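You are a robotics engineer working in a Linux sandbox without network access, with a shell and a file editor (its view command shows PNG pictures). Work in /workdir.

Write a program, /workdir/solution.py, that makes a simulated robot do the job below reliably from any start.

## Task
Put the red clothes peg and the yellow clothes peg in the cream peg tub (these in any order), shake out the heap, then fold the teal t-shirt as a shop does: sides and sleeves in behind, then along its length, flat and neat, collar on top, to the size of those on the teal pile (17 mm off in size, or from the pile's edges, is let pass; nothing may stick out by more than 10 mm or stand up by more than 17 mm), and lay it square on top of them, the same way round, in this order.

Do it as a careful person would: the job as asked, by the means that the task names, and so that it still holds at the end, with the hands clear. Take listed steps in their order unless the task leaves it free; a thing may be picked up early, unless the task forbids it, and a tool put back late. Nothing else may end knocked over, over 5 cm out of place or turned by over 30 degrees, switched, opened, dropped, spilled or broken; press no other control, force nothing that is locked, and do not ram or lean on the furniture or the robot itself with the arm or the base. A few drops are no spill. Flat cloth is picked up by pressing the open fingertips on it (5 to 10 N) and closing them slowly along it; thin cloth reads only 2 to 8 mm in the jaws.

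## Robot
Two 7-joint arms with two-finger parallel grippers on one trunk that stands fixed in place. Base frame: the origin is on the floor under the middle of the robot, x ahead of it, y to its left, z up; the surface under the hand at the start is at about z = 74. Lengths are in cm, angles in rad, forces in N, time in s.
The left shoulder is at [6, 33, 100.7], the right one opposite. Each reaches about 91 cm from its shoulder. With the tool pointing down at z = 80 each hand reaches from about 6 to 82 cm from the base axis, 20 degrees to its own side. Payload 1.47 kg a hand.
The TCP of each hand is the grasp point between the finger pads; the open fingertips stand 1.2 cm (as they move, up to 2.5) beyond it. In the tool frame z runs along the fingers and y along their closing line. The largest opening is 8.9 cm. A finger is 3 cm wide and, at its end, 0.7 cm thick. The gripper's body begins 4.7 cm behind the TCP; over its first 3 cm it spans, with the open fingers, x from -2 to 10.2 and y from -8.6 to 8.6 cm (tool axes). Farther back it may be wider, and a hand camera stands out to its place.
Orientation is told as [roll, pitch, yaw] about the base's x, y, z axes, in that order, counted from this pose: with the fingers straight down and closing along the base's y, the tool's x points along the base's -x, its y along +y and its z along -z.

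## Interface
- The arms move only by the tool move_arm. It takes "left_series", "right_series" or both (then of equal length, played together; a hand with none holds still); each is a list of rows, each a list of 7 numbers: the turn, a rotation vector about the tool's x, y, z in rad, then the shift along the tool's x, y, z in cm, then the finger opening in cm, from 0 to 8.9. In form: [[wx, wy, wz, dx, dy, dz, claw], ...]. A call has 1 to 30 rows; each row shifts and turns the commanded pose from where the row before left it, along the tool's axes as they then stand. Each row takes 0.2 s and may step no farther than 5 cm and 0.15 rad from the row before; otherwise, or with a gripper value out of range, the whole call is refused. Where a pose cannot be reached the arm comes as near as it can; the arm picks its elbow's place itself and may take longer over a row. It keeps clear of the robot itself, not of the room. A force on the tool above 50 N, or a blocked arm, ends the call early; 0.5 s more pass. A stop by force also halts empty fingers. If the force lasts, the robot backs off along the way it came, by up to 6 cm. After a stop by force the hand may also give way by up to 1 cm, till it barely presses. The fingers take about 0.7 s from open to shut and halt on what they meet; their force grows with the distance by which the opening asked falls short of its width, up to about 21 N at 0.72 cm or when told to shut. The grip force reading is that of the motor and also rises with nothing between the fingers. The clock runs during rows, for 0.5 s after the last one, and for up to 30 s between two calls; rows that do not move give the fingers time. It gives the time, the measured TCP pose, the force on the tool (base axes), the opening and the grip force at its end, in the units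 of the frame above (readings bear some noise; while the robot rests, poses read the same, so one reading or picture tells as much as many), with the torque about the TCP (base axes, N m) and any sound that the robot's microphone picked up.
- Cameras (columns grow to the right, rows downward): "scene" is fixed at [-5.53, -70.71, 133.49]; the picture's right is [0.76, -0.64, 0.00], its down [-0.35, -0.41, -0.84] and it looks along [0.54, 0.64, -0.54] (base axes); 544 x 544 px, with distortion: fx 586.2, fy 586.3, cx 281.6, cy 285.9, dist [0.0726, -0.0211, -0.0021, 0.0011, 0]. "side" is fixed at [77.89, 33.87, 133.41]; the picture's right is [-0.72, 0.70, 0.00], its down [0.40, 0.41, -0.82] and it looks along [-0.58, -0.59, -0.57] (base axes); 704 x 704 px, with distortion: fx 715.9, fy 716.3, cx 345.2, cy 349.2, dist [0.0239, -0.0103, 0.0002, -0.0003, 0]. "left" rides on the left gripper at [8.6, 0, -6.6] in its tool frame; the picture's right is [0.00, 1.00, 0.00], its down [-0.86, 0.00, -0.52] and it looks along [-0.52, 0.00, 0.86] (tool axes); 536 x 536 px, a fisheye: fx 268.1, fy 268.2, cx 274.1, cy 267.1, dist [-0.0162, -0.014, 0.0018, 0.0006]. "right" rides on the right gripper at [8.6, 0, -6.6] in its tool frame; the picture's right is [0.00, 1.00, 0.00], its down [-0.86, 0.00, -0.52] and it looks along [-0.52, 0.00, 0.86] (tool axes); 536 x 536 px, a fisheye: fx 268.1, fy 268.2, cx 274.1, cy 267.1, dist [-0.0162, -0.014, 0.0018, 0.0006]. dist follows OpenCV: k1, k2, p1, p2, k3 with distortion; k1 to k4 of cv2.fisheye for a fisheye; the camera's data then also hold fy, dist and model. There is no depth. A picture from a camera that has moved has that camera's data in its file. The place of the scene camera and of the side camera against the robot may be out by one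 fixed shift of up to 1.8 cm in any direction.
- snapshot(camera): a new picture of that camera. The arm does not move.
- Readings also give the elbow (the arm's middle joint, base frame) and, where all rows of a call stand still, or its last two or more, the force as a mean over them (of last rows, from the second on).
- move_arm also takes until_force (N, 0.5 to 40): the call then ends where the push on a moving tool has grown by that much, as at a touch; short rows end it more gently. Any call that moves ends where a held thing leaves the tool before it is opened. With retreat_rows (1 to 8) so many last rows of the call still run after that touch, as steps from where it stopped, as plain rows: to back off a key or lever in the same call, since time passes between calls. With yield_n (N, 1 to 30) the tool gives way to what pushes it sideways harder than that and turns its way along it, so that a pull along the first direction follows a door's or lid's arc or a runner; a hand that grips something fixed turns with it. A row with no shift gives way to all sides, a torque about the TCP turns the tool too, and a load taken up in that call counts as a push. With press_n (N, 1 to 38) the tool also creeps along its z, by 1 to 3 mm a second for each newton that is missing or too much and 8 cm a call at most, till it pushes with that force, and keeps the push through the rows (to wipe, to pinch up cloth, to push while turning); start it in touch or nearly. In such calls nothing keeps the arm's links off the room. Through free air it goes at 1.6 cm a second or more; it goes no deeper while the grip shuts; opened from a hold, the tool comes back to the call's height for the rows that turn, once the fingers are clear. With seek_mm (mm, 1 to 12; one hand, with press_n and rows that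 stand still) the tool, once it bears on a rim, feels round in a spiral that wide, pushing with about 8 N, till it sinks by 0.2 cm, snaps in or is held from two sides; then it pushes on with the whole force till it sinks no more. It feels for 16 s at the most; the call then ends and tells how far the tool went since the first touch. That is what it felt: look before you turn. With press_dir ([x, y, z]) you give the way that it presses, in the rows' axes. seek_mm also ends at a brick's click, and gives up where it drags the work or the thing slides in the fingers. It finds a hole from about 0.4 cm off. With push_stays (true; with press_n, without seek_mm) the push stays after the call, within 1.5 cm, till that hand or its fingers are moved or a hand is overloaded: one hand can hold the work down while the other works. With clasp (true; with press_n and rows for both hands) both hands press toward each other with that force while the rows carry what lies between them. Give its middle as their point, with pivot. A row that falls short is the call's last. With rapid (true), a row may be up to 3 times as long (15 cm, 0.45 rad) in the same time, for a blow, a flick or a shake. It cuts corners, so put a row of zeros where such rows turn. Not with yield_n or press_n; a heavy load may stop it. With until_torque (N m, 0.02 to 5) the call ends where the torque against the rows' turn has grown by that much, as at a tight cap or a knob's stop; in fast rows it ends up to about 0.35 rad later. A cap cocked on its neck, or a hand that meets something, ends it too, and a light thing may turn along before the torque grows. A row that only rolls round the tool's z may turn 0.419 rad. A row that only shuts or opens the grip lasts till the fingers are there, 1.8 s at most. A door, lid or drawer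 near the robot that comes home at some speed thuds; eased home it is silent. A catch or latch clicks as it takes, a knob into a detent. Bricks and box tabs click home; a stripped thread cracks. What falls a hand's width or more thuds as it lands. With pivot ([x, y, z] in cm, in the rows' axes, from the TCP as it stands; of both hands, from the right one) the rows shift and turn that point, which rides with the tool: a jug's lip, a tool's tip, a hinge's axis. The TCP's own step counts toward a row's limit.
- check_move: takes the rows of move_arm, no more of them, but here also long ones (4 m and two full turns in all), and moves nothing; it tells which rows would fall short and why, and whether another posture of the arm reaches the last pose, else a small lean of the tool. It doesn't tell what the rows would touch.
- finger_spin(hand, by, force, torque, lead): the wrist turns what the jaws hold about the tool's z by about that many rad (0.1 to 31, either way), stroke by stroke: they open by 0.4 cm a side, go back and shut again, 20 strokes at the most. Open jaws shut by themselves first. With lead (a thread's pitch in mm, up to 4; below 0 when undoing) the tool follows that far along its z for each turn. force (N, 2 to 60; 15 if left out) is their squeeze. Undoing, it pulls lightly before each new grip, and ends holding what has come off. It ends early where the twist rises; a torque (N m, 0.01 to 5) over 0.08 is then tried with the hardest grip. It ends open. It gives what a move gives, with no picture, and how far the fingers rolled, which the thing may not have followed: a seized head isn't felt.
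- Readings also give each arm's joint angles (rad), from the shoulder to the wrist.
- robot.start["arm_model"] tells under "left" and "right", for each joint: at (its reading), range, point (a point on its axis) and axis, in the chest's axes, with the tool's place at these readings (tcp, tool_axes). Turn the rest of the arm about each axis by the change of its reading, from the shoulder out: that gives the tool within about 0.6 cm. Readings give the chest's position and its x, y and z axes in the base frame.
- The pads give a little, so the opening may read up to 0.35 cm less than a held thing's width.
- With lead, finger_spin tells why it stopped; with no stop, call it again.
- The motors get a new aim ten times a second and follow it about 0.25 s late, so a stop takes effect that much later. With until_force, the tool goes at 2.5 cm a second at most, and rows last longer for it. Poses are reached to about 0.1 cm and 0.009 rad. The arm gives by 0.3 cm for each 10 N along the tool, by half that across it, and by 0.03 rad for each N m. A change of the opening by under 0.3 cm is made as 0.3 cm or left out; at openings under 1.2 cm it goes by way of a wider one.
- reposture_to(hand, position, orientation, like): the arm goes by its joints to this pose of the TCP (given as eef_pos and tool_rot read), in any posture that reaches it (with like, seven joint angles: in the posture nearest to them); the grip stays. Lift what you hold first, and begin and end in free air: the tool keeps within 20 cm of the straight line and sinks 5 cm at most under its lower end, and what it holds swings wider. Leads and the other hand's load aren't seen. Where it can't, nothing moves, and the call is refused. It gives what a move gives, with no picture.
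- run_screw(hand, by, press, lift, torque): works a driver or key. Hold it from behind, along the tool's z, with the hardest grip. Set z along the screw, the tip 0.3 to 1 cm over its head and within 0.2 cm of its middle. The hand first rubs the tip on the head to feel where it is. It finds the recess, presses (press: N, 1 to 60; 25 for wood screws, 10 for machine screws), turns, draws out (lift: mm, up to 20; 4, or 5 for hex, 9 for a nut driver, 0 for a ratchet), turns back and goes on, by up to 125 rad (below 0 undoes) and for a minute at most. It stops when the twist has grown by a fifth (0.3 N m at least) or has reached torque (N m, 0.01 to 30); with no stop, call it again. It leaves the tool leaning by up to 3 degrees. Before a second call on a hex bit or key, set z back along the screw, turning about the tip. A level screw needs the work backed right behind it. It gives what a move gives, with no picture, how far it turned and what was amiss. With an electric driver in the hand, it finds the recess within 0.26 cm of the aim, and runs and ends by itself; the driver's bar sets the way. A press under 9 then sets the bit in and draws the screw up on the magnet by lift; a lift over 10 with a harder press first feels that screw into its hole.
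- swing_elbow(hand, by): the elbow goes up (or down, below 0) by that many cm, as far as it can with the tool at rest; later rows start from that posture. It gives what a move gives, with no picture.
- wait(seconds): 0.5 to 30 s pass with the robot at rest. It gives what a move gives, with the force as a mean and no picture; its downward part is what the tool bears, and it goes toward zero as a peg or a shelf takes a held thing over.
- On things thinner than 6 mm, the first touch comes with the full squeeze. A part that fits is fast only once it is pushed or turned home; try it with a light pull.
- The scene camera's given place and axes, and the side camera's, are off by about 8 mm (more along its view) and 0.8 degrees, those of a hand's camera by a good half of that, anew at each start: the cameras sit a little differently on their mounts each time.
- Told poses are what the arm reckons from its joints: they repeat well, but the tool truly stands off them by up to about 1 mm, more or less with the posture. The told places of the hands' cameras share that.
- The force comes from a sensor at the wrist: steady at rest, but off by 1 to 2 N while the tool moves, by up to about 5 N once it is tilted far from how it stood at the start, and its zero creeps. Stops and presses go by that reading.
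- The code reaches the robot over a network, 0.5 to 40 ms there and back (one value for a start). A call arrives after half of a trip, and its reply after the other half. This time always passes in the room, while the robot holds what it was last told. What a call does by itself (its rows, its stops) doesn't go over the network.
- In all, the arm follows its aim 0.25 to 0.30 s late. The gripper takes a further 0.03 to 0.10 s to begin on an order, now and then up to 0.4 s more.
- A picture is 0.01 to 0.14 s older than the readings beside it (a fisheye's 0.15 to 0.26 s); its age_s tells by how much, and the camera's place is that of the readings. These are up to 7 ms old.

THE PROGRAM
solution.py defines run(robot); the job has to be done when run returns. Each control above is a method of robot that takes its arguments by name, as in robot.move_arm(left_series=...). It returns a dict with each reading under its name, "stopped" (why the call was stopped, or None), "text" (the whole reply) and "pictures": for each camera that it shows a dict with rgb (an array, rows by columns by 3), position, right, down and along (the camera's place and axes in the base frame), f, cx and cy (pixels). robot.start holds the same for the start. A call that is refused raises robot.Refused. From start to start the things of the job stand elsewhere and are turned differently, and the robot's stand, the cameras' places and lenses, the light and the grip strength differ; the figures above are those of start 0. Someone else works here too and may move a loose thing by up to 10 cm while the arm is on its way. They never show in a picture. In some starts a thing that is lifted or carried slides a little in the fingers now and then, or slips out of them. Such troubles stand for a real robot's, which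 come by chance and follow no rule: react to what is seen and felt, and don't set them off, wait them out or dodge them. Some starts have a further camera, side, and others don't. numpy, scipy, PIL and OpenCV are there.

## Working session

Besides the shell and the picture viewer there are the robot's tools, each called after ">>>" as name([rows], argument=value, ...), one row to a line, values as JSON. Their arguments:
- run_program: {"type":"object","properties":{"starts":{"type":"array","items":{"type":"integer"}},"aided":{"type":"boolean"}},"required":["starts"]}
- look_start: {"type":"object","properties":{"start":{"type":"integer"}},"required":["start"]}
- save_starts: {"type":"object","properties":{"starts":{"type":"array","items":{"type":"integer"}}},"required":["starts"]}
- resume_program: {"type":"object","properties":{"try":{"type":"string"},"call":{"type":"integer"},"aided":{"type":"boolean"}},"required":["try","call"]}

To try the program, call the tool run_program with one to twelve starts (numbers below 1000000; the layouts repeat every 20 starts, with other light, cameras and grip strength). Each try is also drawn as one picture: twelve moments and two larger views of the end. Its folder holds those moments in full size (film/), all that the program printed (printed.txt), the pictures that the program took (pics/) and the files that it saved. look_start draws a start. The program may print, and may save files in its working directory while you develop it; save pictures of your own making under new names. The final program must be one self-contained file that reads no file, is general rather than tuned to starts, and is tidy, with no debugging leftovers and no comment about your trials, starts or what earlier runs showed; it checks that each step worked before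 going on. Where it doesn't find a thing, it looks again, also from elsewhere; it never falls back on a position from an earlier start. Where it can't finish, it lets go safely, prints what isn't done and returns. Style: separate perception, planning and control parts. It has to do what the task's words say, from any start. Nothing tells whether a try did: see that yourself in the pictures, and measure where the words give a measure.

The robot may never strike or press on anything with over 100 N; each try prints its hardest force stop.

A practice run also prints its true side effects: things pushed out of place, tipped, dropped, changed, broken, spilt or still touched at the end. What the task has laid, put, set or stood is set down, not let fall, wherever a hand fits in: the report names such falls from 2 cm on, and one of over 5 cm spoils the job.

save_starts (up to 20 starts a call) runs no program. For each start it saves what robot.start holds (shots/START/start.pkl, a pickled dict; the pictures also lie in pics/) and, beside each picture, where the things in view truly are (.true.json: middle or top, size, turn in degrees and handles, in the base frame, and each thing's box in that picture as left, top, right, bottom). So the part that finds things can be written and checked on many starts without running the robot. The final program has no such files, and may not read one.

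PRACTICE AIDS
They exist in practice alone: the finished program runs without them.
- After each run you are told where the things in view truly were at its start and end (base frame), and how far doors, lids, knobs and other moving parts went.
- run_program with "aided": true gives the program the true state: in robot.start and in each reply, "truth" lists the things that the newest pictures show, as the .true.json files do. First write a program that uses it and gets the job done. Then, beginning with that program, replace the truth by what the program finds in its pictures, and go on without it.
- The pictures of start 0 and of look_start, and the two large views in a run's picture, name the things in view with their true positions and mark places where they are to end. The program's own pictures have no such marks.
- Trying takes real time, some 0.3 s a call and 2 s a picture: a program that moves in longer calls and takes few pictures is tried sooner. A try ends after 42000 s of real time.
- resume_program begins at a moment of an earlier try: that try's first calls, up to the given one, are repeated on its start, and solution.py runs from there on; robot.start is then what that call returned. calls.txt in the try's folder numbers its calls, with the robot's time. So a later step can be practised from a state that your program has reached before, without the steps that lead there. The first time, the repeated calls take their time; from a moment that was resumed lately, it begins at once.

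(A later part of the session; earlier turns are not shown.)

```bash
cd /workdir; cat dev/base.py; for f in e2 e5 e6 e7 e9; do echo "#### $f"; cat dev/$f.py; done
```

```text
import numpy as np, cv2, time, pickle
from scipy.spatial.transform import Rotation as Rot, Slerp

TABLE=74.0
DOWN=np.diag([-1.,1.,-1.])
def project(pic,P):
    P=np.asarray(P,float); d=P-np.asarray(pic['position'])
    x=d@np.asarray(pic['right']); y=d@np.asarray(pic['down']); z=d@np.asarray(pic['along'])
    k=pic['dist']
    if pic['model']=='fisheye':
        r=np.hypot(x,y)+1e-9; t=np.arctan2(r,z); t2=t*t
        s=t*(1+t2*(k[0]+t2*(k[1]+t2*(k[2]+t2*k[3]))))/r
        u,v=x*s,y*s; ok=t<1.15
    else:
        zz=np.maximum(z,1e-3); a,b=x/zz,y/zz; r2=a*a+b*b
        g=1+r2*(k[0]+r2*(k[1]+r2*k[4]))
        u=a*g+2*k[2]*a*b+k[3]*(r2+2*a*a); v=b*g+k[2]*(r2+2*b*b)+2*k[3]*a*b
        ok=(z>1)&(r2<1)
    u=u*pic['f']+pic['cx']; v=v*pic['fy']+pic['cy']
    return np.stack([np.where(ok,u,-1e4),np.where(ok,v,-1e4)],-1)
def topview(pic,z=TABLE,x0=5,x1=95,y0=-85,y1=65,res=0.15):
    # rows: x from far to near, columns: y from left to right
    X,Y=np.meshgrid(np.arange(x1,x0,-res),np.arange(y1,y0,-res),indexing='ij')
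    uv=project(pic,np.stack([X,Y,np.full_like(X,z)],-1)).astype(np.float32)
    return cv2.remap(pic['rgb'],uv[...,0],uv[...,1],cv2.INTER_LINEAR)
def grid(im,x1=95,y1=65,res=0.15,step=10):
    im=im.copy()
    for x in range(-100,200,step):
        r=int(round((x1-x)/res))
        if 0<=r<im.shape[0]: im[r,::3]=(255,255,255); cv2.putText(im,str(x),(0,r-2),0,0.4,(255,0,0),1)
    for y in range(-100,200,step):
        c=int(round((y1-y)/res))
        if 0<=c<im.shape[1]: im[::3,c]=(255,255,255); cv2.putText(im,str(y),(c+2,12),0,0.4,(255,0,0),1)
    return im

HANDS=('left','right')
def frame(pose):
    return (Rot.from_rotvec([pose[4],pose[5],0])*Rot.from_rotvec([0,0,pose[3]])).as_matrix()@DOWN
def unframe(R,near):
    z=R[:,2]; ax=np.cross([0,0,-1.],z); s=np.linalg.norm(ax)
    t=ax/s*np.arctan2(s,-z[2]) if s>1e-9 else np.zeros(3)
    M=Rot.from_rotvec(-t).as_matrix()@R@DOWN
    yaw=np.arctan2(M[1,0],M[0,0])
    return near+(yaw-near+np.pi)%(2*np.pi)-np.pi,t[0],t[1]
LOG=None
def log(*a):
    global LOG
    if LOG is None: LOG=open('log.txt','w')
    print(*a,file=LOG,flush=True)
class Body:
    def __init__(s,robot):
        s.robot=robot; s.r=robot.start; s.aim={}; s.n=0
        for h in HANDS:
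            p=s.r[h+'_eef_pos']; az=np.arctan2(p[1]-(33 if h=='left' else -33),p[0]-6)
            j7=s.r[h+'_joint angles'][6]*(1 if h=='left' else -1)
            s.aim[h]=np.array([0,0,0,az+np.pi+j7,0,0,s.r[h+'_finger_gap'] if s.r[h+'_finger_gap']>1 else 0.]); s.sync(h)
    def measured(s,h):
        R=Rot.from_euler('xyz',s.r[h+'_tool_rot']).as_matrix()@DOWN
        return np.array([*s.r[h+'_eef_pos'],*unframe(R,s.aim[h][3]),s.aim[h][6]])
    def sync(s,h): s.aim[h]=s.measured(h)
    def pose(s,h,at=None,z=None,yaw=None,tilt=None,claw=None,by=None,base=None):
        q=(s.aim[h] if base is None else base).copy()
        if at is not None: q[:len(at)]=at
        if z is not None: q[2]=z
        if by is not None: q[:3]+=by
        if yaw is not None: q[3]=yaw
        if tilt is not None: q[4:6]=tilt
        if claw is not None: q[6]=claw
        return q
    def rows(s,h,path):
        out=[]; a=s.aim[h]
        for b in path:
            Ra=frame(a)
            out.append([*Rot.from_matrix(Ra.T@frame(b)).as_rotvec(),*(Ra.T@(b[:3]-a[:3])),float(np.clip(b[6],0,8.9))]); a=b
        return [[float(v) for v in r] for r in out]
    def play(s,paths,**opt):
        n=len(next(iter(paths.values())))
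        for i in range(0,n,30):
            t0=time.time()
            s.r=s.robot.move_arm(**{h+'_series':s.rows(h,p[i:i+30]) for h,p in paths.items()},**opt); s.n+=1
            for h,p in paths.items():
                s.aim[h]=p[i:i+30][-1].copy(); m=s.measured(h); e=m-s.aim[h]
                log(f"#{s.n} t={s.r['time']} rt={time.time()-t0:.0f} n={len(p[i:i+30])} {h[0]} {np.round(m[:6],2).tolist()} err={np.round(e[:3],2).tolist()} F={s.r[h+'_ft_force']} gap={s.r[h+'_finger_gap']} g={s.r[h+'_grip_force']} {opt or ''} {s.r['stopped'] or ''}",
                    ' | '.join(l for l in s.r['text'].split('\n') if not l.startswith(('time','left_','right_','chest')) and 'joints allow' not in l))
                if s.r['stopped'] or np.abs(e[:3]).max()>1.2 or np.abs(e[3:6]).max()>0.08: s.sync(h)
                elif 'press_n' in opt: s.aim[h][2]=m[2]-0.3
                elif len(p[i:i+30])>1 and np.linalg.norm(p[i:i+30][-1][:3]-p[i:i+30][-2][:3])<0.6: s.aim[h][:3]=m[:3]
            if s.r['stopped']: return False
        return True
    def line(s,goals,step=4.,turn=0.14,rows=1):
        keys={h:np.vstack([s.aim[h],np.atleast_2d(g)]) for h,g in goals.items()}
        cost=np.max([np.maximum(np.linalg.norm(np.diff(k[:,:3],axis=0),axis=1)/step,
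              (np.abs(np.diff(k[:,3]))+np.linalg.norm(np.diff(k[:,4:6],axis=0),axis=1))/turn) for k in keys.values()],axis=0)+1e-6
        c=np.r_[0,np.cumsum(cost)]; n=max(rows,int(np.ceil(c[-1])))
        t=np.linspace(0,c[-1],n+1)[1:]
        return {h:np.stack([np.interp(t,c,k[:,j]) for j in range(7)],1) for h,k in keys.items()}
    def move(s,goals,step=4.,turn=0.14,rows=1,**opt):
        return s.play(s.line(goals,step,turn,rows),**opt)
    def fast(s,goals): return s.move(goals,8,0.35,rapid=True)
    def claw(s,hands,w,rows=1,**opt): return s.move({h:s.pose(h,claw=w) for h in hands},rows=rows,**opt)
    def snap(s,cam,tag=None):
        r=s.robot.snapshot(camera=cam); s.n+=1
        t=[t for t in r.get('truth',[]) if t['name']=='teal t-shirt']
        log(f'#{s.n} snap',cam,{k:t[0][k] for k in ('own_corners','neck','lies_open','top_z') if k in t[0]} if t else '')
        p=r['pictures'][cam]
        if tag:
            pickle.dump(dict(p,truth=r.get('truth'),tool=s.measured(cam) if cam in HANDS else None),open(f'v_{tag}_{cam}.pkl','wb'))
            cv2.imwrite(f'v_{tag}_{cam}.png',p['rgb'][...,::-1])
        return p
    def shirt(s):
        t=[t for t in s.r.get('truth',[]) if t['name']=='teal t-shirt']
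        return t[0] if t else None
PI=np.pi
L,R_='left','right'

import os
def start_no(): return int(os.getcwd().split('start')[-1].split('_')[0])
def ext(w): return np.sqrt(5.5**2-(3.55-(8.9-w)/2)**2)-3.0
def yaw_for(h,p,direction):
    """yaw that puts the camera on the side `direction` (angle)"""
    az=np.arctan2(p[1]-(33 if h=='left' else -33),p[0]-6)
    return az+(direction+PI-az)%(2*PI)
def pinch(b,spots,w=4.,force=7,close_rows=4,above=8):
    """spots: hand -> (x,y,yaw[,tx,ty])"""
    top={h:b.pose(h,at=[s[0],s[1],TABLE+ext(w)+above],yaw=s[2],tilt=s[3:5] if len(s)>3 else [0,0],claw=w) for h,s in spots.items()}
    b.fast(top)
    b.move({h:b.pose(h,z=TABLE+ext(w)+0.5) for h in spots},step=3)
    b.play({h:np.array([b.pose(h,claw=c) for c in [w]*3+list(np.linspace(w,0,close_rows+1)[1:])]) for h in spots},press_n=force)
    return {h:b.r[h+'_finger_gap'] for h in spots}
def survey(b,tag,c=(45,0)):
    b.fast({L:[b.pose(L,z=max(b.aim[L][2],95),claw=8.9),b.pose(L,at=[c[0],c[1]+13,112],yaw=PI,tilt=[0,0],claw=8.9)],
            R_:[b.pose(R_,z=max(b.aim[R_][2],95),claw=8.9),b.pose(R_,at=[c[0],c[1]-13,112],yaw=PI,tilt=[0,0],claw=8.9)]})
    return b.snap(L,tag),b.snap(R_,tag)
def unit(v): v=np.asarray(v,float); return v/np.linalg.norm(v)
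def ang(v): return np.arctan2(v[1],v[0])
def lean(d,a):
    """tilt vector: fingers point toward horizontal direction d by angle a"""
    return np.array([d[1],-d[0]])*a
def edge_pinch(b,spots,w=3.4,force=6,floor=TABLE,above=6,tag=None):
    """spots: hand -> (m, n, camera direction); the finger at m stays put, the other sweeps in along n"""
    top={h:b.pose(h,at=[*(m-n*w/2),floor+ext(w)+above],yaw=yaw_for(h,m,ang(c)),tilt=[0,0],claw=w) for h,(m,n,c) in spots.items()}
    b.fast(top)
    b.move({h:b.pose(h,z=floor+ext(w)+0.6) for h in spots},step=3)
    cl=[w,w,*np.linspace(w,1.4,4)[1:],0,0]; sh=[0,0.01,*np.linspace(0,(w-1.4)/2,4)[1:],w/2-0.2,w/2-0.19]
    b.play({h:np.array([b.pose(h,claw=c,by=[*(n*s),0]) for c,s in zip(cl,sh)]) for h,(m,n,_) in spots.items()},press_n=force)
    if tag:
        for h in spots: b.snap(h,tag)
def arc(b,land,n,rise=0.8,h1=1.2,tilt=0.,rows=10):
    paths={}
    for h,q in land.items():
        a=b.aim[h]; r=np.linalg.norm(q-a[:2])/2; P=[]
        for t in np.linspace(0,1,rows+1)[1:]:
            s=(1-np.cos(PI*t))/2; tl=tilt*t
            tip=np.array([*(a[:2]+(q-a[:2])*s),a[2]-2.43+(TABLE+h1-a[2]+2.43)*t+rise*r*np.sin(PI*t)])
            p=b.pose(h,tilt=lean(-n,tl)); p[:3]=tip-2.43*frame(p)[:,2]; P.append(p)
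        paths[h]=np.array(P)
    b.play(paths,rapid=True)
def let_go(b,hands,w=3.5,away=(0,0),up=8):
    b.play({h:np.array([b.pose(h,claw=w,by=[0,0,0.02]),b.pose(h,claw=w,by=[0,0,0.04]),b.pose(h,claw=w,by=[away[0]*.5,away[1]*.5,1]),b.pose(h,claw=w,by=[away[0],away[1],up/2]),b.pose(h,claw=w,by=[away[0],away[1],up])]) for h in hands})

def ease(b,goals,n,**opt):
    """follow the polylines with a smooth start and stop, in n rows"""
    fine=b.line(goals,0.3,0.012); t=np.linspace(0,1,n+1)[1:]; s=t-np.sin(2*PI*t)/(2*PI)*0.85
    out={}
    for h,p in fine.items():
        p=np.vstack([b.aim[h],p]); out[h]=np.stack([np.interp(s,np.linspace(0,1,len(p)),p[:,j]) for j in range(7)],1)
    return b.play(out,rapid=True,**opt)
def tip_pose(b,h,tip,tilt=(0,0),claw=0.,side=None):
    """pose with the shut tips at `tip`; with side (a horizontal direction), the finger on that side is there"""
    p=b.pose(h,tilt=tilt,claw=claw); R=frame(p); y=R[:,1]
    p[:3]=np.asarray(tip)-ext(claw)*R[:,2]
    if side is not None: p[:3]-=y*np.sign(y[:2]@side)*claw/2
    return p
def fold_arc(b,land,n,h1,tilt,rise=0.9,rows=10):
    paths={}
    for h,q in land.items():
        a=b.aim[h]; r=np.linalg.norm(q-a[:2])/2; P=[]
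        for t in np.r_[np.linspace(0,1,rows+1)[1:-1],0.985,1]:
            s=(1-np.cos(PI*t))/2
            tip=np.array([*(a[:2]+(q-a[:2])*s),a[2]-2.43+(TABLE+h1[h]-a[2]+2.43)*t+rise*r*np.sin(PI*t)])
            P.append(tip_pose(b,h,tip,lean(-n,tilt[h]*t)))
        paths[h]=np.array(P)
    b.play(paths,rapid=True)
def stroke(b,hands,n,z,length=4.,w=2.5):
    """open, then draw the rear finger forward over the edge"""
    P={}
    for h in hands:
        a=b.aim[h]; tip=a[:3]+2.43*frame(a)[:,2]; tl=a[4:6]; lift=w*np.sin(np.linalg.norm(tl))
        at=lambda s,dz,k=1,c=w: tip_pose(b,h,[*(tip[:2]+n*s),dz],tl*k,c,-n)
        P[h]=np.array([at(0,tip[2]+lift/2,1,w/2+.1),at(0,tip[2]+lift),at(0.02,tip[2]+lift),at(length*.3,z[h]+lift*.8,.8),at(length*.65,z[h]+lift*.6,.6),at(length,z[h]+lift*.4,.4),at(length+1,z[h]+4,.2),at(length+1,z[h]+8,0)])
    b.play(P,rapid=True)
#### e2
def run(robot):
    b=Body(robot); n=start_no()
    k=[0,1,4,5,7,15,8,9,10,13,14,16].index(n)
    w=[3,4.5,6][k%3]; shake=[0,1,2,1,2,0,2,0,1,1,2,0][k]; fling=k%2
    log('variant',w,shake,fling)
    survey(b,'a')
    t=b.shirt(); c=np.array(t['centre'][:2]); S=sorted([np.array(p[:2]) for p in t['own_corners'][2:]],key=lambda p:-p[1])
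    spots={}
    for h,p in zip(HANDS,S):
        d=(p-c)/np.linalg.norm(p-c); q=p-1.2*d
        spots[h]=(*q,yaw_for(h,q,np.arctan2(d[1],d[0])))
    pinch(b,spots,w)
    b.snap(L,'b');b.snap(R_,'b')
    yc=-3; Y={L:1.5*PI,R_:0.5*PI}; sg={L:1,R_:-1}
    b.move({h:[b.pose(h,z=82),b.pose(h,at=[45,yc+sg[h]*20,116],yaw=Y[h])] for h in HANDS},step=5,turn=0.15,rapid=True)
    b.move({h:b.pose(h,by=[0,sg[h]*10,0]) for h in HANDS},step=0.5,until_force=4)
    b.snap('side','c');b.snap('scene','c');b.snap(L,'c')
    b.move({h:b.pose(h,by=[0,-sg[h]*0.7,0]) for h in HANDS})
    if shake==1: b.play({h:np.array([b.pose(h,by=[0,0,d]) for d in (8,-4,8,-4,8,0,0)]) for h in HANDS},rapid=True)
    if shake==2: b.play({h:np.array([b.pose(h,by=[d,0,0]) for d in (7,-7,7,-7,7,0,0)]) for h in HANDS},rapid=True)
    b.snap('side','d');b.snap('scene','d');b.snap(R_,'d')
    if fling:
        b.play({h:np.array([b.pose(h,at=[x,b.aim[h][1],z]) for x,z in [(38,116),(30,116),(36,116),(48,114),(60,108),(60,98),(52,90),(44,86),(38,83),(33,81),(29,79),(27,78)]]) for h in HANDS},rapid=True)
    else:
        b.move({h:[b.pose(h,at=[x,b.aim[h][1],z]) for x,z in [(60,116),(62,110),(45,90),(27,78)]] for h in HANDS},step=4.5)
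    b.snap('side','e')
    b.claw(HANDS,4)
    survey(b,'f')
    b.snap('side','f')
#### e5
def shirt_frame(b):
    t=b.shirt(); C=np.array(t['own_corners'])[:,:2]; N=np.array(t['neck'][:2])
    o=C[:2].mean(0); v=unit(N-o); u=np.array([v[1],-v[0]])
    H=sorted(C[:2],key=lambda p:-p@u); S=sorted(C[2:],key=lambda p:-p@u)
    log('frame',o,v,[np.round([(p-o)@u,(p-o)@v],1) for p in [*H,*S,N]])
    return o,u,v,H,S,N
def run(robot):
    b=Body(robot); sg={L:1,R_:-1}; yc=-2; X=np.array([1.,0])
    Y={h:b.aim[h][1] for h in HANDS}
    ease(b,{h:b.pose(h,at=[14,Y[h],121]) for h in HANDS},11)
    b.snap('side','h1');b.snap('scene','h1')
    ease(b,{h:[b.pose(h,at=[x,Y[h],z]) for x,z in [(16,118),(28,111),(61,79),(64.5,77.3)]] for h in HANDS},18)
    b.snap('side','h2')
    stroke(b,HANDS,X,{h:74.8 for h in HANDS},3.)
    survey(b,'flat',(43,yc))
    o,u,v,H,S,N=shirt_frame(b)
    if (N-o)@v<39: return
        far,near=(L,R_) if s>0 else (R_,L); n=-s*u
        m={far:H[i]+n*1.7+v*1.7,near:S[i]+n*2.2-v*1.5}
        edge_pinch(b,{far:(m[far],n,-v),near:(m[near],n,-v)},w=3.,tag=f's{i}p')
        fold_arc(b,{h:p+n*(2*(s*(p-o)@u-(9.45 if h==near else 9.1))-0.6) for h,p in m.items()},n,{far:1.1,near:1.2+0.5*i},{far:0.35*i,near:0.6*i})
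        b.snap(far,f's{i}a');b.snap(near,f's{i}a')
        stroke(b,HANDS,n,{far:75.1,near:75.2+0.5*i})
        b.fast({near:b.pose(near,at=[35,yc-s*15,100]),far:b.pose(far,at=[55,yc+s*15,100])})
        survey(b,f's{i}',(43,yc))
    b.snap('side','s1')
    t=b.shirt(); o2=np.array(t['own_corners'])[:2,:2].mean(0); N=np.array(t['neck'][:2])
    Ltot=(N-o)@v+0.5; vf=Ltot-23.2
    m={h:o+sg[h]*u*6.5+v*2.0 for h in HANDS}
    edge_pinch(b,{h:(m[h],v,sg[h]*u) for h in HANDS},w=3.2,tag='lp')
    fold_arc(b,{h:p+v*(2*(vf-2.0)-1.5) for h,p in m.items()},v,{h:2.4 for h in HANDS},{h:0.7 for h in HANDS},rows=14)
    b.snap(L,'la');b.snap('side','la')
    stroke(b,HANDS,v,{h:76.3 for h in HANDS})
    survey(b,'l',(38,yc));b.snap('side','l')
    log(b.shirt())
    C=np.array(b.shirt()['corners'])[:,:2]; e=C[np.argsort(C@v)[:2]].mean(0)
    b.fast({L:b.pose(L,at=[40,35,112])})
    edge_pinch(b,{R_:(e+v*3.5,v,-u)},w=6.,floor=74.5,tag='tp')
    a=b.aim[R_]
    ease(b,{R_:[b.pose(R_,by=[*(v*5),10]),b.pose(R_,by=[*(v*16),22]),b.pose(R_,by=[*(v*18),30])]},10)
    b.snap('side','t1');b.snap('scene','t1');b.snap(L,'t1')
    c=np.array([43.1,-52.6]); d=np.array([np.cos(0.017),np.sin(0.017)]); yaw=0.5*PI+0.017
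    ease(b,{R_:b.pose(R_,at=[*(c+d*13),106],yaw=yaw)},14)
    b.snap('side','t2');b.snap('scene','t2')
    ease(b,{R_:[tip_pose(b,R_,[*(c+d*s),z],lean(d,tl)) for s,z,tl in [(12,99.5,0),(7,95.5,0.1),(-6,83,0.6),(-9,80.3,0.85)]]},14)
    b.snap('side','t3');b.snap('scene','t3')
    a=b.aim[R_]; z=frame(a)[:,2]
    b.play({R_:np.array([b.pose(R_,claw=2,by=[0,0,.02]),b.pose(R_,claw=3.5,by=[*(-d*.5),0.4]),b.pose(R_,claw=3.5,by=[*(-d*2.5),0.6]),b.pose(R_,claw=3.5,by=[*(-d*5),2]),b.pose(R_,claw=3.5,by=[*(-d*5),6])])})
    b.fast({R_:b.pose(R_,at=[40,-52,108],yaw=PI,tilt=[0,0],claw=8.9)})
    b.snap('side','t4');b.snap('scene','t4');b.snap(R_,'t4')
    log(b.shirt())
#### e6
def things(b): return {t['name']+('T' if 'fold' in t['name'] and t['centre'][2]>77.3 else ''):t for t in b.r.get('truth',[])}
def cam_pose(b,h,cam,yaw,tilt=(0,0)):
    p=b.pose(h,yaw=yaw,tilt=tilt,claw=8.9); p[:3]=np.array(cam)-frame(p)@[8.6,0,-6.6]; return p
def run(robot):
    b=Body(robot); T=things(b)
    for h in HANDS: pickle.dump(dict(robot.start['pictures'][h],truth=robot.start['truth'],tool=b.measured(h)),open(f'v_c0_{h}.pkl','wb'))
    C={L:np.array(T['teal t-shirt']['centre'][:2]),R_:np.array(T['plywood shirt board']['centre'][:2])}
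    for i,(d,z,yaw,tl) in enumerate([((0,-5),108,PI/2,0),((8,0),116,PI,0),((2,5),108,PI,0.5),((0,7),111,1.45*PI,0)]):
        ease(b,{h:cam_pose(b,h,[*(C[h]+d),z],yaw,lean([1,0],tl)) for h in HANDS},9)
        for h in HANDS: b.snap(h,f'c{i+1}')
    b.fast({L:b.pose(L,at=[40,20,110],yaw=PI)})
    T.update(things(b)); tub=T['cream peg tub']; ty=np.radians(tub['yaw'])+PI/2; ta=np.array([np.cos(ty),np.sin(ty)]); tb=np.array([-ta[1],ta[0]])
    for i,n in enumerate(['red clothes peg','yellow clothes peg']):
        g=T[n]; a=np.radians(g['yaw'])+PI/2; a=(a+PI/2)%PI-PI/2; c=np.array(g['centre'][:2])
        ease(b,{R_:b.pose(R_,at=[*c,88],yaw=PI+a,claw=3.6)},8)
        b.snap(R_,f'g{i}')
        T.update(things(b)); g=T[n]
        if np.linalg.norm(g['centre'][:2]-c)>0.3: log('moved',c,g)
        a=np.radians(g['yaw'])+PI/2; a=(a+PI/2)%PI-PI/2; c=np.array(g['centre'][:2])
        ease(b,{R_:[b.pose(R_,at=[*c,84],yaw=PI+a),b.pose(R_,at=[*c,74.8+0.25+2.43],yaw=PI+a)]},7)
        b.claw([R_],0)
        ease(b,{R_:b.pose(R_,z=85)},4)
        b.snap(R_,f'k{i}'); T.update(things(b)); tub=T['cream peg tub']
        q=np.array(tub['centre'][:2])+tb*(1.9 if i==0 else -1.9)
        ease(b,{R_:b.pose(R_,at=[*q,85],yaw=PI+ty)},6)
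        b.snap(R_,f'm{i}')
        ease(b,{R_:b.pose(R_,z=78.6)},4)
        b.move({R_:b.pose(R_,z=77.5)},step=0.3,until_force=3)
        b.claw([R_],2.8)
        ease(b,{R_:b.pose(R_,z=90)},4)
        b.snap(R_,f'n{i}'); log(things(b).get(n),things(b).get('cream peg tub'))
    ease(b,{R_:cam_pose(b,R_,[*(C[R_]+(6,0)),112],PI)},7); b.snap(R_,'b0'); T.update(things(b))
    g=T['plywood shirt board']; a=np.radians(g['yaw'])+PI/2; c=np.array(g['centre'][:2]); u=np.array([-np.sin(a),np.cos(a)])
    ease(b,{R_:[b.pose(R_,at=[*(c-u*20),90],yaw=PI/2+a),b.pose(R_,at=[*(c-u*20),74+0.25+ext(8.9)],yaw=PI/2+a)]},12)
    b.snap(R_,'b1')
    if b.move({R_:b.pose(R_,by=[*(u*4),0])},step=0.5,until_force=14):
        ease(b,{R_:b.pose(R_,by=[*(u*3),0])},5)
        ease(b,{R_:[b.pose(R_,by=[*(-u*1),0]),b.pose(R_,by=[*(-u*2),15])]},6)
        ease(b,{R_:cam_pose(b,R_,[*(C[R_]+(6,5)),112],PI)},7); b.snap(R_,'b2'); log(things(b))
    else:
        ease(b,{R_:[b.pose(R_,by=[*(-u*1),0]),b.pose(R_,by=[*(-u*2),15])]},6)
#### e7
def things(b): return {t['name']+('T' if 'fold' in t['name'] and t['centre'][2]>77.3 else ''):t for t in b.r.get('truth',[])}
def tw(a): return np.array([np.cos(a),np.sin(a)])
def lay_path(b,c,a,t0,t1):
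    d=tw(a); u=tw(a+PI/2); G={}
    for h,s in ((L,1),(R_,-1)):
        def at(s_,z,tl):
            p=b.pose(h,yaw=(1.5 if s>0 else 0.5)*PI+a,tilt=lean(d,tl),claw=0); p[:3]=np.array([*(c+d*s_+u*s*7.5),z])-2.43*frame(p)[:,2]; return p
        G[h]=[at(13,103,t0),at(13,98,t0),at(3,92,(t0+t1)/2),at(-7,83,t1),at(-10.5,80,t1),at(-14,82,t1),at(-14,90,t1/2)]
    return G
def run(robot):
    b=Body(robot); n=start_no(); T=things(b)
    if n==0:
        b.fast({L:b.pose(L,at=[45,20,105],yaw=1.5*PI),R_:b.pose(R_,at=[45,-20,105],yaw=.5*PI)})
        b.fast({L:b.pose(L,at=[43,5.5,90]),R_:b.pose(R_,at=[43,-9.5,90])})
        b.fast({L:b.pose(L,at=[40,5.5,105]),R_:b.pose(R_,at=[40,-9.5,105])})
        for x,y,a in [(58,-22,0),(55,-25,0),(52,-20,0),(50,-25,0),(48,-15,0),(55,-30,0),(55,-25,-20),(50,-28,-25),(50,-22,-20),(48,-30,-30),(45,-25,-20),(45,-30,-35),(42,-35,-40),(50,-32,-20),(45,-28,-10)]:
            for t0,t1 in [(0.6,0.7),(0.4,0.5)]:
                P=b.line(lay_path(b,np.array([x,y]),np.radians(a),t0,t1),4.5,0.14)
                r=robot.check_move(**{h+'_series':b.rows(h,p[:30]) for h,p in P.items()})
                log(x,y,a,t0,t1,len(P[L]),r['text'][:400])
        return
    k=[3,11,12,13,17,18,2,1].index(n)
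    g=T['plywood shirt board']; a=np.radians(g['yaw'])+PI/2; c=np.array(g['centre'][:2]); d=tw(a); u=tw(a+PI/2)
    zp=74+0.25+ext(8.9)
    def look():
        ease(b,{R_:b.pose(R_,at=[42,-40,112],yaw=PI)},9); b.snap(R_); t=things(b)
        log('RES',k,[(m,t[m]['centre'],t[m]['yaw']) for m in ('plywood shirt board','folded teal t-shirtT','cream peg tub') if m in t]); return t['plywood shirt board']
    def push(c,a,side,path,half):
        e=tw(a+side); yaw=yaw_for(R_,c-e*half,a+side+PI) if abs(side)>1 and abs(side)<2 else PI+a
        ease(b,{R_:[b.pose(R_,at=[*(c-e*(half+3.5)),90],yaw=yaw),b.pose(R_,at=[*(c-e*(half+3.5)),zp],yaw=yaw)]},12)
        P=[b.pose(R_,at=[*(c-e*(half+1.3))])]+[b.pose(R_,at=[*(q-tw(an+side)*(half+1.3))],yaw=yaw+an-a) for q,an in path]
        ease(b,{R_:P},16)
        q,an=path[-1]; log('AIM',q,np.degrees(an)-90)
        ease(b,{R_:[b.pose(R_,by=[*(-tw(an+side)*1),0]),b.pose(R_,by=[*(-tw(an+side)*2),15])]},6)
    log('START',k,g['centre'],g['yaw'])
    if k<3:
        push(c,a,PI/2,[(c+tw(a+PI/2-[0.2,0.35,0.55][k])*12,a)],17)
    elif k<6:
        Rr=[70,45,28][k-3]; cor=c+d*Rr+u*4
        push(c,a,PI/2,[(cor+Rot.from_rotvec([0,0,-t]).apply([*(c-cor),0])[:2],a-t) for t in np.linspace(0,12/Rr,8)[1:]],17)
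    else:
        push(c,a,0,[(c+d*12,a)],13)
    g=look(); a2=np.radians(g['yaw'])+PI/2; c2=np.array(g['centre'][:2])
    if k<6: push(c2,a2,-PI/2,[(c2+(c-c2)*t,a2+(a-a2)*t) for t in np.linspace(0,1,6)[1:]],17)
    else: push(c2,a2,PI,[(c,a)],13)
    look()
#### e9
def things(b): return {t['name']+('T' if 'fold' in t['name'] and t['centre'][2]>77.3 else ''):t for t in b.r.get('truth',[])}
def tw(a): return np.array([np.cos(a),np.sin(a)])
def run(robot):
    b=Body(robot); sg={L:1,R_:-1}
    b.snap(L); P=b.shirt() or [t for t in robot.snapshot(camera=L)['truth'] if t['name']=='teal t-shirt'][0]
    C=np.array(P['corners'])[:,:2]; far=C[np.argsort(-C[:,0])[:2]]; far=far[np.argsort(-far[:,1])]
    e=far.mean(0); u0=unit(far[0]-far[1]); v=np.array([-u0[1],u0[0]]); log('edge',far,v)
    c=np.array([43.6,-45.9]); a=0.; d=tw(a); u=tw(a+PI/2); zp=74+0.25+ext(8.9); shift=13.
    b.fast({L:b.pose(L,at=[42,15,105],yaw=1.5*PI),R_:b.pose(R_,at=[*(c-u*20.5),100],yaw=.5*PI)})
    ease(b,{R_:b.pose(R_,z=zp)},6)
    ease(b,{R_:b.pose(R_,at=[*(c+u*(shift-18.4))])},10)
    ease(b,{R_:[b.pose(R_,by=[*(-u*1),0]),b.pose(R_,by=[*(-u*2),18])]},6)
    ease(b,{R_:b.pose(R_,at=[43,-36,108])},6)
    r=robot.snapshot(camera=R_); T=[t for t in r['truth'] if 'folded' in t['name'] and t['centre'][2]>77.3][0]; log(T)
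    c=np.array(T['centre'][:2]); a=np.radians(T['yaw'])+PI/2; d=tw(a); u=tw(a+PI/2); half=6.6
    b.fast({R_:b.pose(R_,at=[45,-12,95]),L:b.pose(L,at=[45,8,95])})
    edge_pinch(b,{h:(e+u0*sg[h]*half+v*2.8,v,sg[h]*u0) for h in HANDS},w=5.,floor=74.4,tag='tp')
    ease(b,{h:[b.pose(h,by=[*(v*3),8]),b.pose(h,by=[*(v*10),22]),b.pose(h,by=[*(v*10),28])] for h in HANDS},9)
    b.snap('side','t1')
    def at(h,s_,z,tl,sd,claw=0.,side=None):
        p=b.pose(h,yaw=(1.5 if h==L else 0.5)*PI+a); keep=b.aim[h]; b.aim[h]=p
        q=tip_pose(b,h,[*(c+d*s_+u*sg[h]*half),z],lean(d,tl)+lean(-u*sg[h],sd if h==L else 0.1),claw,side); b.aim[h]=keep; return q
    ease(b,{h:at(h,13,103,0.5,0.55) for h in HANDS},13)
    b.snap('side','t2');b.snap('scene','t2')
    ease(b,{h:[at(h,13,99.3,0.55,0.55),at(h,3,93,.55,.45),at(h,-6.5,83,.5,.25),at(h,-9.5,80.4,.5,.15)] for h in HANDS},15)
    b.snap('side','t3');b.snap('scene','t3');b.snap(R_,'t3')
    b.play({h:np.array([at(h,-9.5,80.5,.5,.15,2.5,d),at(h,-9.5,80.7,.5,.15,5,d),at(h,-9.5,80.8,.5,.15,5,d),at(h,-9.5,83,.45,.15,5,d),at(h,-9,87,.35,.15,5,d),at(h,-8,91,.25,.15,5,d)]) for h in HANDS})
    b.fast({L:b.pose(L,at=[42,5,105],tilt=[0,0],claw=8.9),R_:b.pose(R_,at=[45,-42,108],tilt=[0,0],claw=8.9)})
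    b.snap('side','t4');b.snap('scene','t4');b.snap(R_,'t4')
    log([t for t in robot.snapshot(camera=R_)['truth'] if 'shirt' in t['name']])
```

```bash
cd /workdir; cat dev/load.py dev/tthings.py dev/t2.py mk.sh mont.py tv.py sheet.py tr.py; cat dev/e4.py dev/lay.py; ls runs; ls runs/007_start0 runs/011*; nproc; free -g
```

```text
import pickle,glob,sys,time,os
sys.path.insert(0,'/workdir')
exec(compile(''.join(open(f).read() for f in sorted(glob.glob('/workdir/src/p*.py'))),'src','exec'))
np.set_printoptions(precision=2,suppress=True,linewidth=200)
from mont import mont
def pk(f): return pickle.load(open(f,'rb'))
exec(open('dev/load.py').read())
M=pk('dev/mounts008.pkl')
for d in sorted(glob.glob('runs/008_*')):
    for tag,w in [('c2',8.9),('g0',3.7),('k1',1.5),('m1',1.5),('n1',2.8),('b0',8.9)]:
        s=pk(f'{d}/v_{tag}_right.pkl'); p=Picture(s,M[d,'right'],w)
        T={t['name']+('T' if 'fold' in t['name'] and t['centre'][2]>77.3 else ''):t for t in s['truth']}
        def e(pl,n,per):
            if pl is None or n not in T: return '  none  '
            return '%.1f %2.0f'%(distance(pl.origin,T[n]['centre'][:2]),np.degrees(wrapped(pl.angle-np.radians(T[n]['yaw'])-PI/2,per)))
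        t0=time.time(); tub=find_tub(p)
        o=[e(find_peg(p,c),c+' clothes peg',PI) for c in ('red','yellow') if tag in('c2','g0')]+[e(tub,'cream peg tub',PI/2)]
        if w>8:
            bd=find_board(p); pl=find_pile(p,bd) if bd else None
            o+=[e(bd,'plywood shirt board',PI),e(pl and pl.place,'folded teal t-shirtT',2*PI)]+[''.join('01'[peg_in_tub(p,tub,c)] for c in ('red','yellow'))]
        print(tag+':',','.join(o),end=' | ')
    print(d[14:])
exec(open('dev/load.py').read())
ims=[]
board=Place(np.array([43.6,-45.9]),0.)
def draw(s,fits,label):
    v=s.view; im=np.clip(v.rgb*190,0,255).astype(np.uint8)[...,::-1].copy()
    def dots(P,c):
        for p in v.cells(P): cv2.circle(im,(int(p[1]+.5),int(p[0]+.5)),1,c,-1)
    dots(s.outline[::3],(255,255,255))
    for f,e,c in fits: dots(f.place.world(e.points),c)
    im=im[::-1,::-1].copy(); cv2.putText(im,label,(3,16),0,0.6,(0,255,255),2); return im
for f in [f'runs/004_start{k}/v_f' for k in (0,1,4,5,7,15,8,9,10,13,14,16)]+['runs/004_start0/v_a','runs/007_start0/v_flat','runs/006_start0/v_flat']:
    if not os.path.exists(f+'_left.pkl'): continue
    t0=time.time(); s=Silhouette([Picture(pk(f+f'_{h}.pkl')) for h in HANDS],board); t1=time.time()
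    a,b=s.fit(HEM),s.fit(TOP)
    print(f,'%.2f %.2f'%(a.match,b.match),a.place.local(b.place.world([43.5,0])),'%.2f'%wrapped(a.place.angle-b.place.angle),s.shows_print(a.place),len(s.printed)*.0225,'%.2f %.2f'%(t1-t0,time.time()-t1))
    ims.append(draw(s,[(a,HEM,(0,0,255)),(b,TOP,(255,0,255))],'%.2f %.2f'%(a.match,b.match)))
mont(ims,size=400,cols=5)
#!/bin/bash
cat dev/base.py "$@" > solution.py
import sys,cv2,numpy as np,os
def mont(files,out='pics/t.png',size=500,cols=4):
    ims=[]
    for f in files:
        im=cv2.imread(f) if isinstance(f,str) else f
        h,w=im.shape[:2]; s=size/max(h,w)
        im=cv2.resize(im,(int(w*s),int(h*s)),interpolation=cv2.INTER_AREA)
        c=np.zeros((size,size,3),np.uint8); c[:im.shape[0],:im.shape[1]]=im
        if isinstance(f,str): cv2.putText(c,f.replace('runs/','').replace('/pics','').replace('.png',''),(3,14),0,0.5,(0,255,255),1)
        ims.append(c)
    cols=min(cols,len(ims))
    while len(ims)%cols: ims.append(np.zeros_like(ims[0]))
    cv2.imwrite(out,np.vstack([np.hstack(ims[i:i+cols]) for i in range(0,len(ims),cols)]))
if __name__=='__main__': mont(sys.argv[3:],size=int(sys.argv[1]),cols=int(sys.argv[2]))
import sys; sys.path.insert(0,'dev')
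from base import *
from mont import mont
import glob
def tv(f,res=0.16,box=(10,80,-40,35),z=74.3,truth=True):
    p=pickle.load(open(f,'rb'))
    x0,x1,y0,y1=box
    im=topview(p,z,x0,x1,y0,y1,res)[...,::-1].copy()
    for t in (p.get('truth') or []) if truth else []:
        if t['name']=='teal t-shirt' and 'own_corners' in t:
            for q,c in zip(t['own_corners']+[t['neck']],[(0,0,255),(0,0,255),(255,0,255),(255,0,255),(255,255,255)]):
                cv2.circle(im,(int((y1-q[1])/res),int((x1-q[0])/res)),3,c,1)
    cv2.putText(im,f.replace('runs/','').replace('.pkl',''),(3,14),0,0.5,(0,255,255),1)
    return im
if __name__=='__main__':
    mont([tv(f) for f in sys.argv[3:]],size=int(sys.argv[1]),cols=int(sys.argv[2]))
import pickle,numpy as np,cv2,json,glob
for cam in ['left','right','scene','side']:
    ims=[]
    for i in range(20):
        s=pickle.load(open(f'shots/{i}/start.pkl','rb'))
        p=s['pictures'].get(cam)
        im=cv2.resize(p['rgb'],(400,400),interpolation=cv2.INTER_AREA) if p else np.zeros((400,400,3),np.uint8)
        cv2.putText(im,str(i),(5,25),0,0.9,(255,255,0),2)
        ims.append(im)
    cv2.imwrite(f'pics/sheet_{cam}.png',np.vstack([np.hstack(ims[r*5:r*5+5]) for r in range(4)])[...,::-1])
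for i in range(20):
    s=pickle.load(open(f'shots/{i}/start.pkl','rb'))
    print(i,s['left_eef_pos'],s['right_eef_pos'],[ (c,p['rgb'].shape[0],round(p['f']),p['model'],p['position']) for c,p in s['pictures'].items()])
import json,glob
for i in range(20):
    seen={}
    for f in sorted(glob.glob(f'shots/{i}/pics/*.true.json')):
        for t in json.load(open(f))['things']:
            seen[(t['name'],str(t.get('centre',t.get('top'))))]=t
    print('---',i)
    for (n,_),t in sorted(seen.items()):
        if n=='peg tub': continue
        if n=='teal t-shirt': print('  ',n,t['centre'],t['top_z'],t['lies_open'])
        else: print('  ',n,t.get('centre'),t.get('size'),t.get('yaw'),t.get('tilt') or '')
def shirt_frame(b):
    t=b.shirt(); C=np.array(t['own_corners'])[:,:2]; N=np.array(t['neck'][:2])
    o=C[:2].mean(0); v=unit(N-o); u=np.array([v[1],-v[0]])
    H=sorted(C[:2],key=lambda p:-p@u); S=sorted(C[2:],key=lambda p:-p@u)
    log('frame',o,v,[np.round([(p-o)@u,(p-o)@v],1) for p in [*H,*S,N]])
    return o,u,v,H,S,N
def run(robot):
    b=Body(robot); sg={L:1,R_:-1}
    o,u,v,H,S,N=shirt_frame(b)
    u=unit(H[0]-H[1]); v=np.array([-u[1],u[0]])
    edge_pinch(b,{h:(p-sg[h]*u*1.7+v*2.2,v,sg[h]*u) for h,p in zip(HANDS,H)},tag='p1')
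    half=np.linalg.norm(b.aim[L][:2]-b.aim[R_][:2])/2+0.2; yc=-2
    Y={L:1.5*PI,R_:0.5*PI}
    b.move({h:[b.pose(h,at=[45,yc+sg[h]*half,92],yaw=Y[h]),b.pose(h,at=[30,yc+sg[h]*half,122],yaw=Y[h])] for h in HANDS},step=6,rapid=True)
    b.snap('side','h1')
    b.move({h:[b.pose(h,at=[x,yc+sg[h]*half,z]) for x,z in [(22,119),(28,114),(56,84),(63,77.5)]] for h in HANDS},step=4.5)
    let_go(b,HANDS,away=(1.5,0))
    survey(b,'flat',(43,yc))
    if b.shirt()['lies_open']<0.8: return
    o,u,v,H,S,N=shirt_frame(b)
        far,near=(L,R_) if s>0 else (R_,L); n=-s*u
        m={far:H[i]+n*2.2+v*1.7,near:S[i]+n*2.8-v*0.8}
        edge_pinch(b,{far:(m[far],n,-v),near:(m[near],n,-v)},tag=f's{i}p')
        arc(b,{h:p+n*(2*(s*(p-o)@u-9.45)-0.6) for h,p in m.items()},n,tilt=0.5*i,h1=1.2+0.4*i)
        b.snap(far,f's{i}a');b.snap(near,f's{i}a');b.snap('side',f's{i}a')
        let_go(b,HANDS,away=n*1.5)
        b.fast({near:b.pose(near,at=[35,yc-s*15,100]),far:b.pose(far,at=[55,yc+s*15,100])})
        survey(b,f's{i}',(43,yc))
    t=b.shirt(); o2=np.array(t['own_corners'])[:2,:2].mean(0); N=np.array(t['neck'][:2])
    Ltot=(N-o2)@v+1.2; vf=Ltot-22.9
    m={h:o2+sg[h]*u*6.5+v*2.4 for h in HANDS}
    edge_pinch(b,{h:(m[h],v,sg[h]*u) for h in HANDS},w=3.6,tag='lp')
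    arc(b,{h:p+v*(2*(vf-2.4)-1.3) for h,p in m.items()},v,tilt=0.4,h1=2.2,rows=13)
    b.snap(L,'la');b.snap('side','la')
    let_go(b,HANDS,away=v*1.5)
    survey(b,'l',(38,yc));b.snap('side','l')
    log(b.shirt())
import pickle,json,glob,numpy as np
np.set_printoptions(precision=1,suppress=True,linewidth=200)
s=pickle.load(open('shots/0/start.pkl','rb'))
for h in ('left',):
    m=s['arm_model'][h]
    print(m if not isinstance(m,dict) else json.dumps(m)[:1800])
for k in range(20):
    T={}
    for f in glob.glob(f'shots/{k}/pics/*.true.json'):
        d=json.load(open(f))
        for t in (d if isinstance(d,list) else d['things']): T[t['name']]=t
    if k==0: print(T.keys()); print(T['teal t-shirt'])
    def corners(t):
        a=np.radians(t['yaw']); R=np.array([[np.cos(a),-np.sin(a)],[np.sin(a),np.cos(a)]])
        return np.array(t['centre'][:2])+np.array([[1,1],[1,-1],[-1,-1],[-1,1]])*np.array(t['size'][:2])/2@R.T
    b=T['plywood shirt board']; p=[T[n] for n in T if 'pink' in n]
    print(k,'board',b['centre'][:2],b['yaw'],'heap',T['teal t-shirt']['centre'][:2],'pink',corners(p[0]).round().astype(int).tolist() if p else None)
002_start0
003_start0
003_start9
004_start0
004_start1
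004_start10
004_start13
004_start14
004_start15
004_start16
004_start4
004_start5
004_start7
004_start8
004_start9
005_start0
005_start1
005_start10
005_start11
005_start2
005_start3
005_start4
005_start5
005_start6
005_start7
005_start8
005_start9
006_start0
007_start0
008_start1
008_start10
008_start11
008_start13
008_start15
008_start17
008_start18
008_start3
008_start5
008_start8
009_start0
009_start1
009_start11
009_start12
009_start13
009_start17
009_start18
009_start2
009_start3
010_start0
010_start1
010_start2
010_start3
011_start0
runs/007_start0:
calls.txt
film
film.png
log.txt
pics
printed.txt
solution.py
v_flat_left.pkl
v_flat_left.png
v_flat_right.pkl
v_flat_right.png
v_h1_scene.pkl
v_h1_scene.png
v_h1_side.pkl
v_h1_side.png
v_h2_side.pkl
v_h2_side.png
v_l_left.pkl
v_l_left.png
v_l_right.pkl
v_l_right.png
v_l_side.pkl
v_l_side.png
v_la_left.pkl
v_la_left.png
v_la_side.pkl
v_la_side.png
v_lp_left.pkl
v_lp_left.png
v_lp_right.pkl
v_lp_right.png
v_s0_left.pkl
v_s0_left.png
v_s0_right.pkl
v_s0_right.png
v_s0a_left.pkl
v_s0a_left.png
v_s0a_right.pkl
v_s0a_right.png
v_s0p_left.pkl
v_s0p_left.png
v_s0p_right.pkl
v_s0p_right.png
v_s1_left.pkl
v_s1_left.png
v_s1_right.pkl
v_s1_right.png
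v_s1_side.pkl
v_s1_side.png
v_s1a_left.pkl
v_s1a_left.png
v_s1a_right.pkl
v_s1a_right.png
v_s1p_left.pkl
v_s1p_left.png
v_s1p_right.pkl
v_s1p_right.png
v_t1_left.pkl
v_t1_left.png
v_t1_scene.pkl
v_t1_scene.png
v_t1_side.pkl
v_t1_side.png
v_t2_scene.pkl
v_t2_scene.png
v_t2_side.pkl
v_t2_side.png
v_t3_scene.pkl
v_t3_scene.png
v_t3_side.pkl
v_t3_side.png
v_t4_right.pkl
v_t4_right.png
v_t4_scene.pkl
v_t4_scene.png
v_t4_side.pkl
v_t4_side.png
v_tp_right.pkl
v_tp_right.png

runs/011_start0:
calls.txt
film
film.png
log.txt
pics
printed.txt
solution.py
v_t1_side.pkl
v_t1_side.png
v_t2_scene.pkl
v_t2_scene.png
v_t2_side.pkl
v_t2_side.png
v_t3_right.pkl
v_t3_right.png
v_t3_scene.pkl
v_t3_scene.png
v_t3_side.pkl
v_t3_side.png
v_t4_right.pkl
v_t4_right.png
v_t4_scene.pkl
v_t4_scene.png
v_t4_side.pkl
v_t4_side.png
v_tp_left.pkl
v_tp_left.png
v_tp_right.pkl
v_tp_right.png
2
               total        used        free      shared  buff/cache   available
Mem:               3           0           3           0           0           3
Swap:              0           0           0
```

```bash
cd /workdir; python mont.py 560 3 start0/pics/000_scene.png start0/pics/000_side.png runs/007_start0/v_l_side.png runs/011_start0/v_t2_side.png runs/011_start0/v_t3_side.png runs/011_start0/v_t4_side.png; cp pics/t.png pics/t1.png; python dev/t2.py; cp pics/t.png pics/t2.png
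```

```text
runs/004_start0/v_f 0.88 0.66 [29.53 -6.31] 0.06 False 1.7999999999999998 0.13 0.33
runs/004_start1/v_f 0.38 0.66 [ 0.98 -2.45] 2.79 False 25.83 0.11 0.33
runs/004_start4/v_f 0.51 0.67 [16.37 -1.62] 0.73 False 36.405 0.10 0.34
runs/004_start5/v_f 0.63 0.67 [29.78  0.25] -0.02 False 0.495 0.10 0.33
runs/004_start7/v_f 0.46 0.68 [25.77  6.04] 0.15 False 22.2975 0.10 0.33
runs/004_start15/v_f 0.44 0.67 [-0.87 -2.92] -3.08 False 0.495 0.10 0.33
runs/004_start8/v_f 0.54 0.69 [-1.33  4.36] -3.12 False 0.0 0.10 0.32
runs/004_start9/v_f 0.49 0.66 [-0.97 -5.73] -3.14 False 0.0 0.10 0.33
runs/004_start10/v_f 0.77 0.67 [ 30.53 -15.84] 0.07 True 40.455 0.09 0.32
runs/004_start13/v_f 0.65 0.71 [-1.08 -2.62] 3.09 False 0.0 0.10 0.33
runs/004_start14/v_f 0.41 0.66 [13.18  0.15] 0.41 False 0.0 0.10 0.33
runs/004_start16/v_f 0.81 0.65 [-1.28 -3.08] -3.11 True 32.49 0.09 0.32
runs/004_start0/v_a 0.30 0.55 [-0.95 -3.77] 3.10 False 0.0 0.08 0.33
runs/007_start0/v_flat 0.86 0.89 [42.36  0.37] 0.03 False 0.0 0.08 0.32
runs/006_start0/v_flat 0.81 0.74 [40.13  4.57] 0.03 False 0.0 0.10 0.32
```

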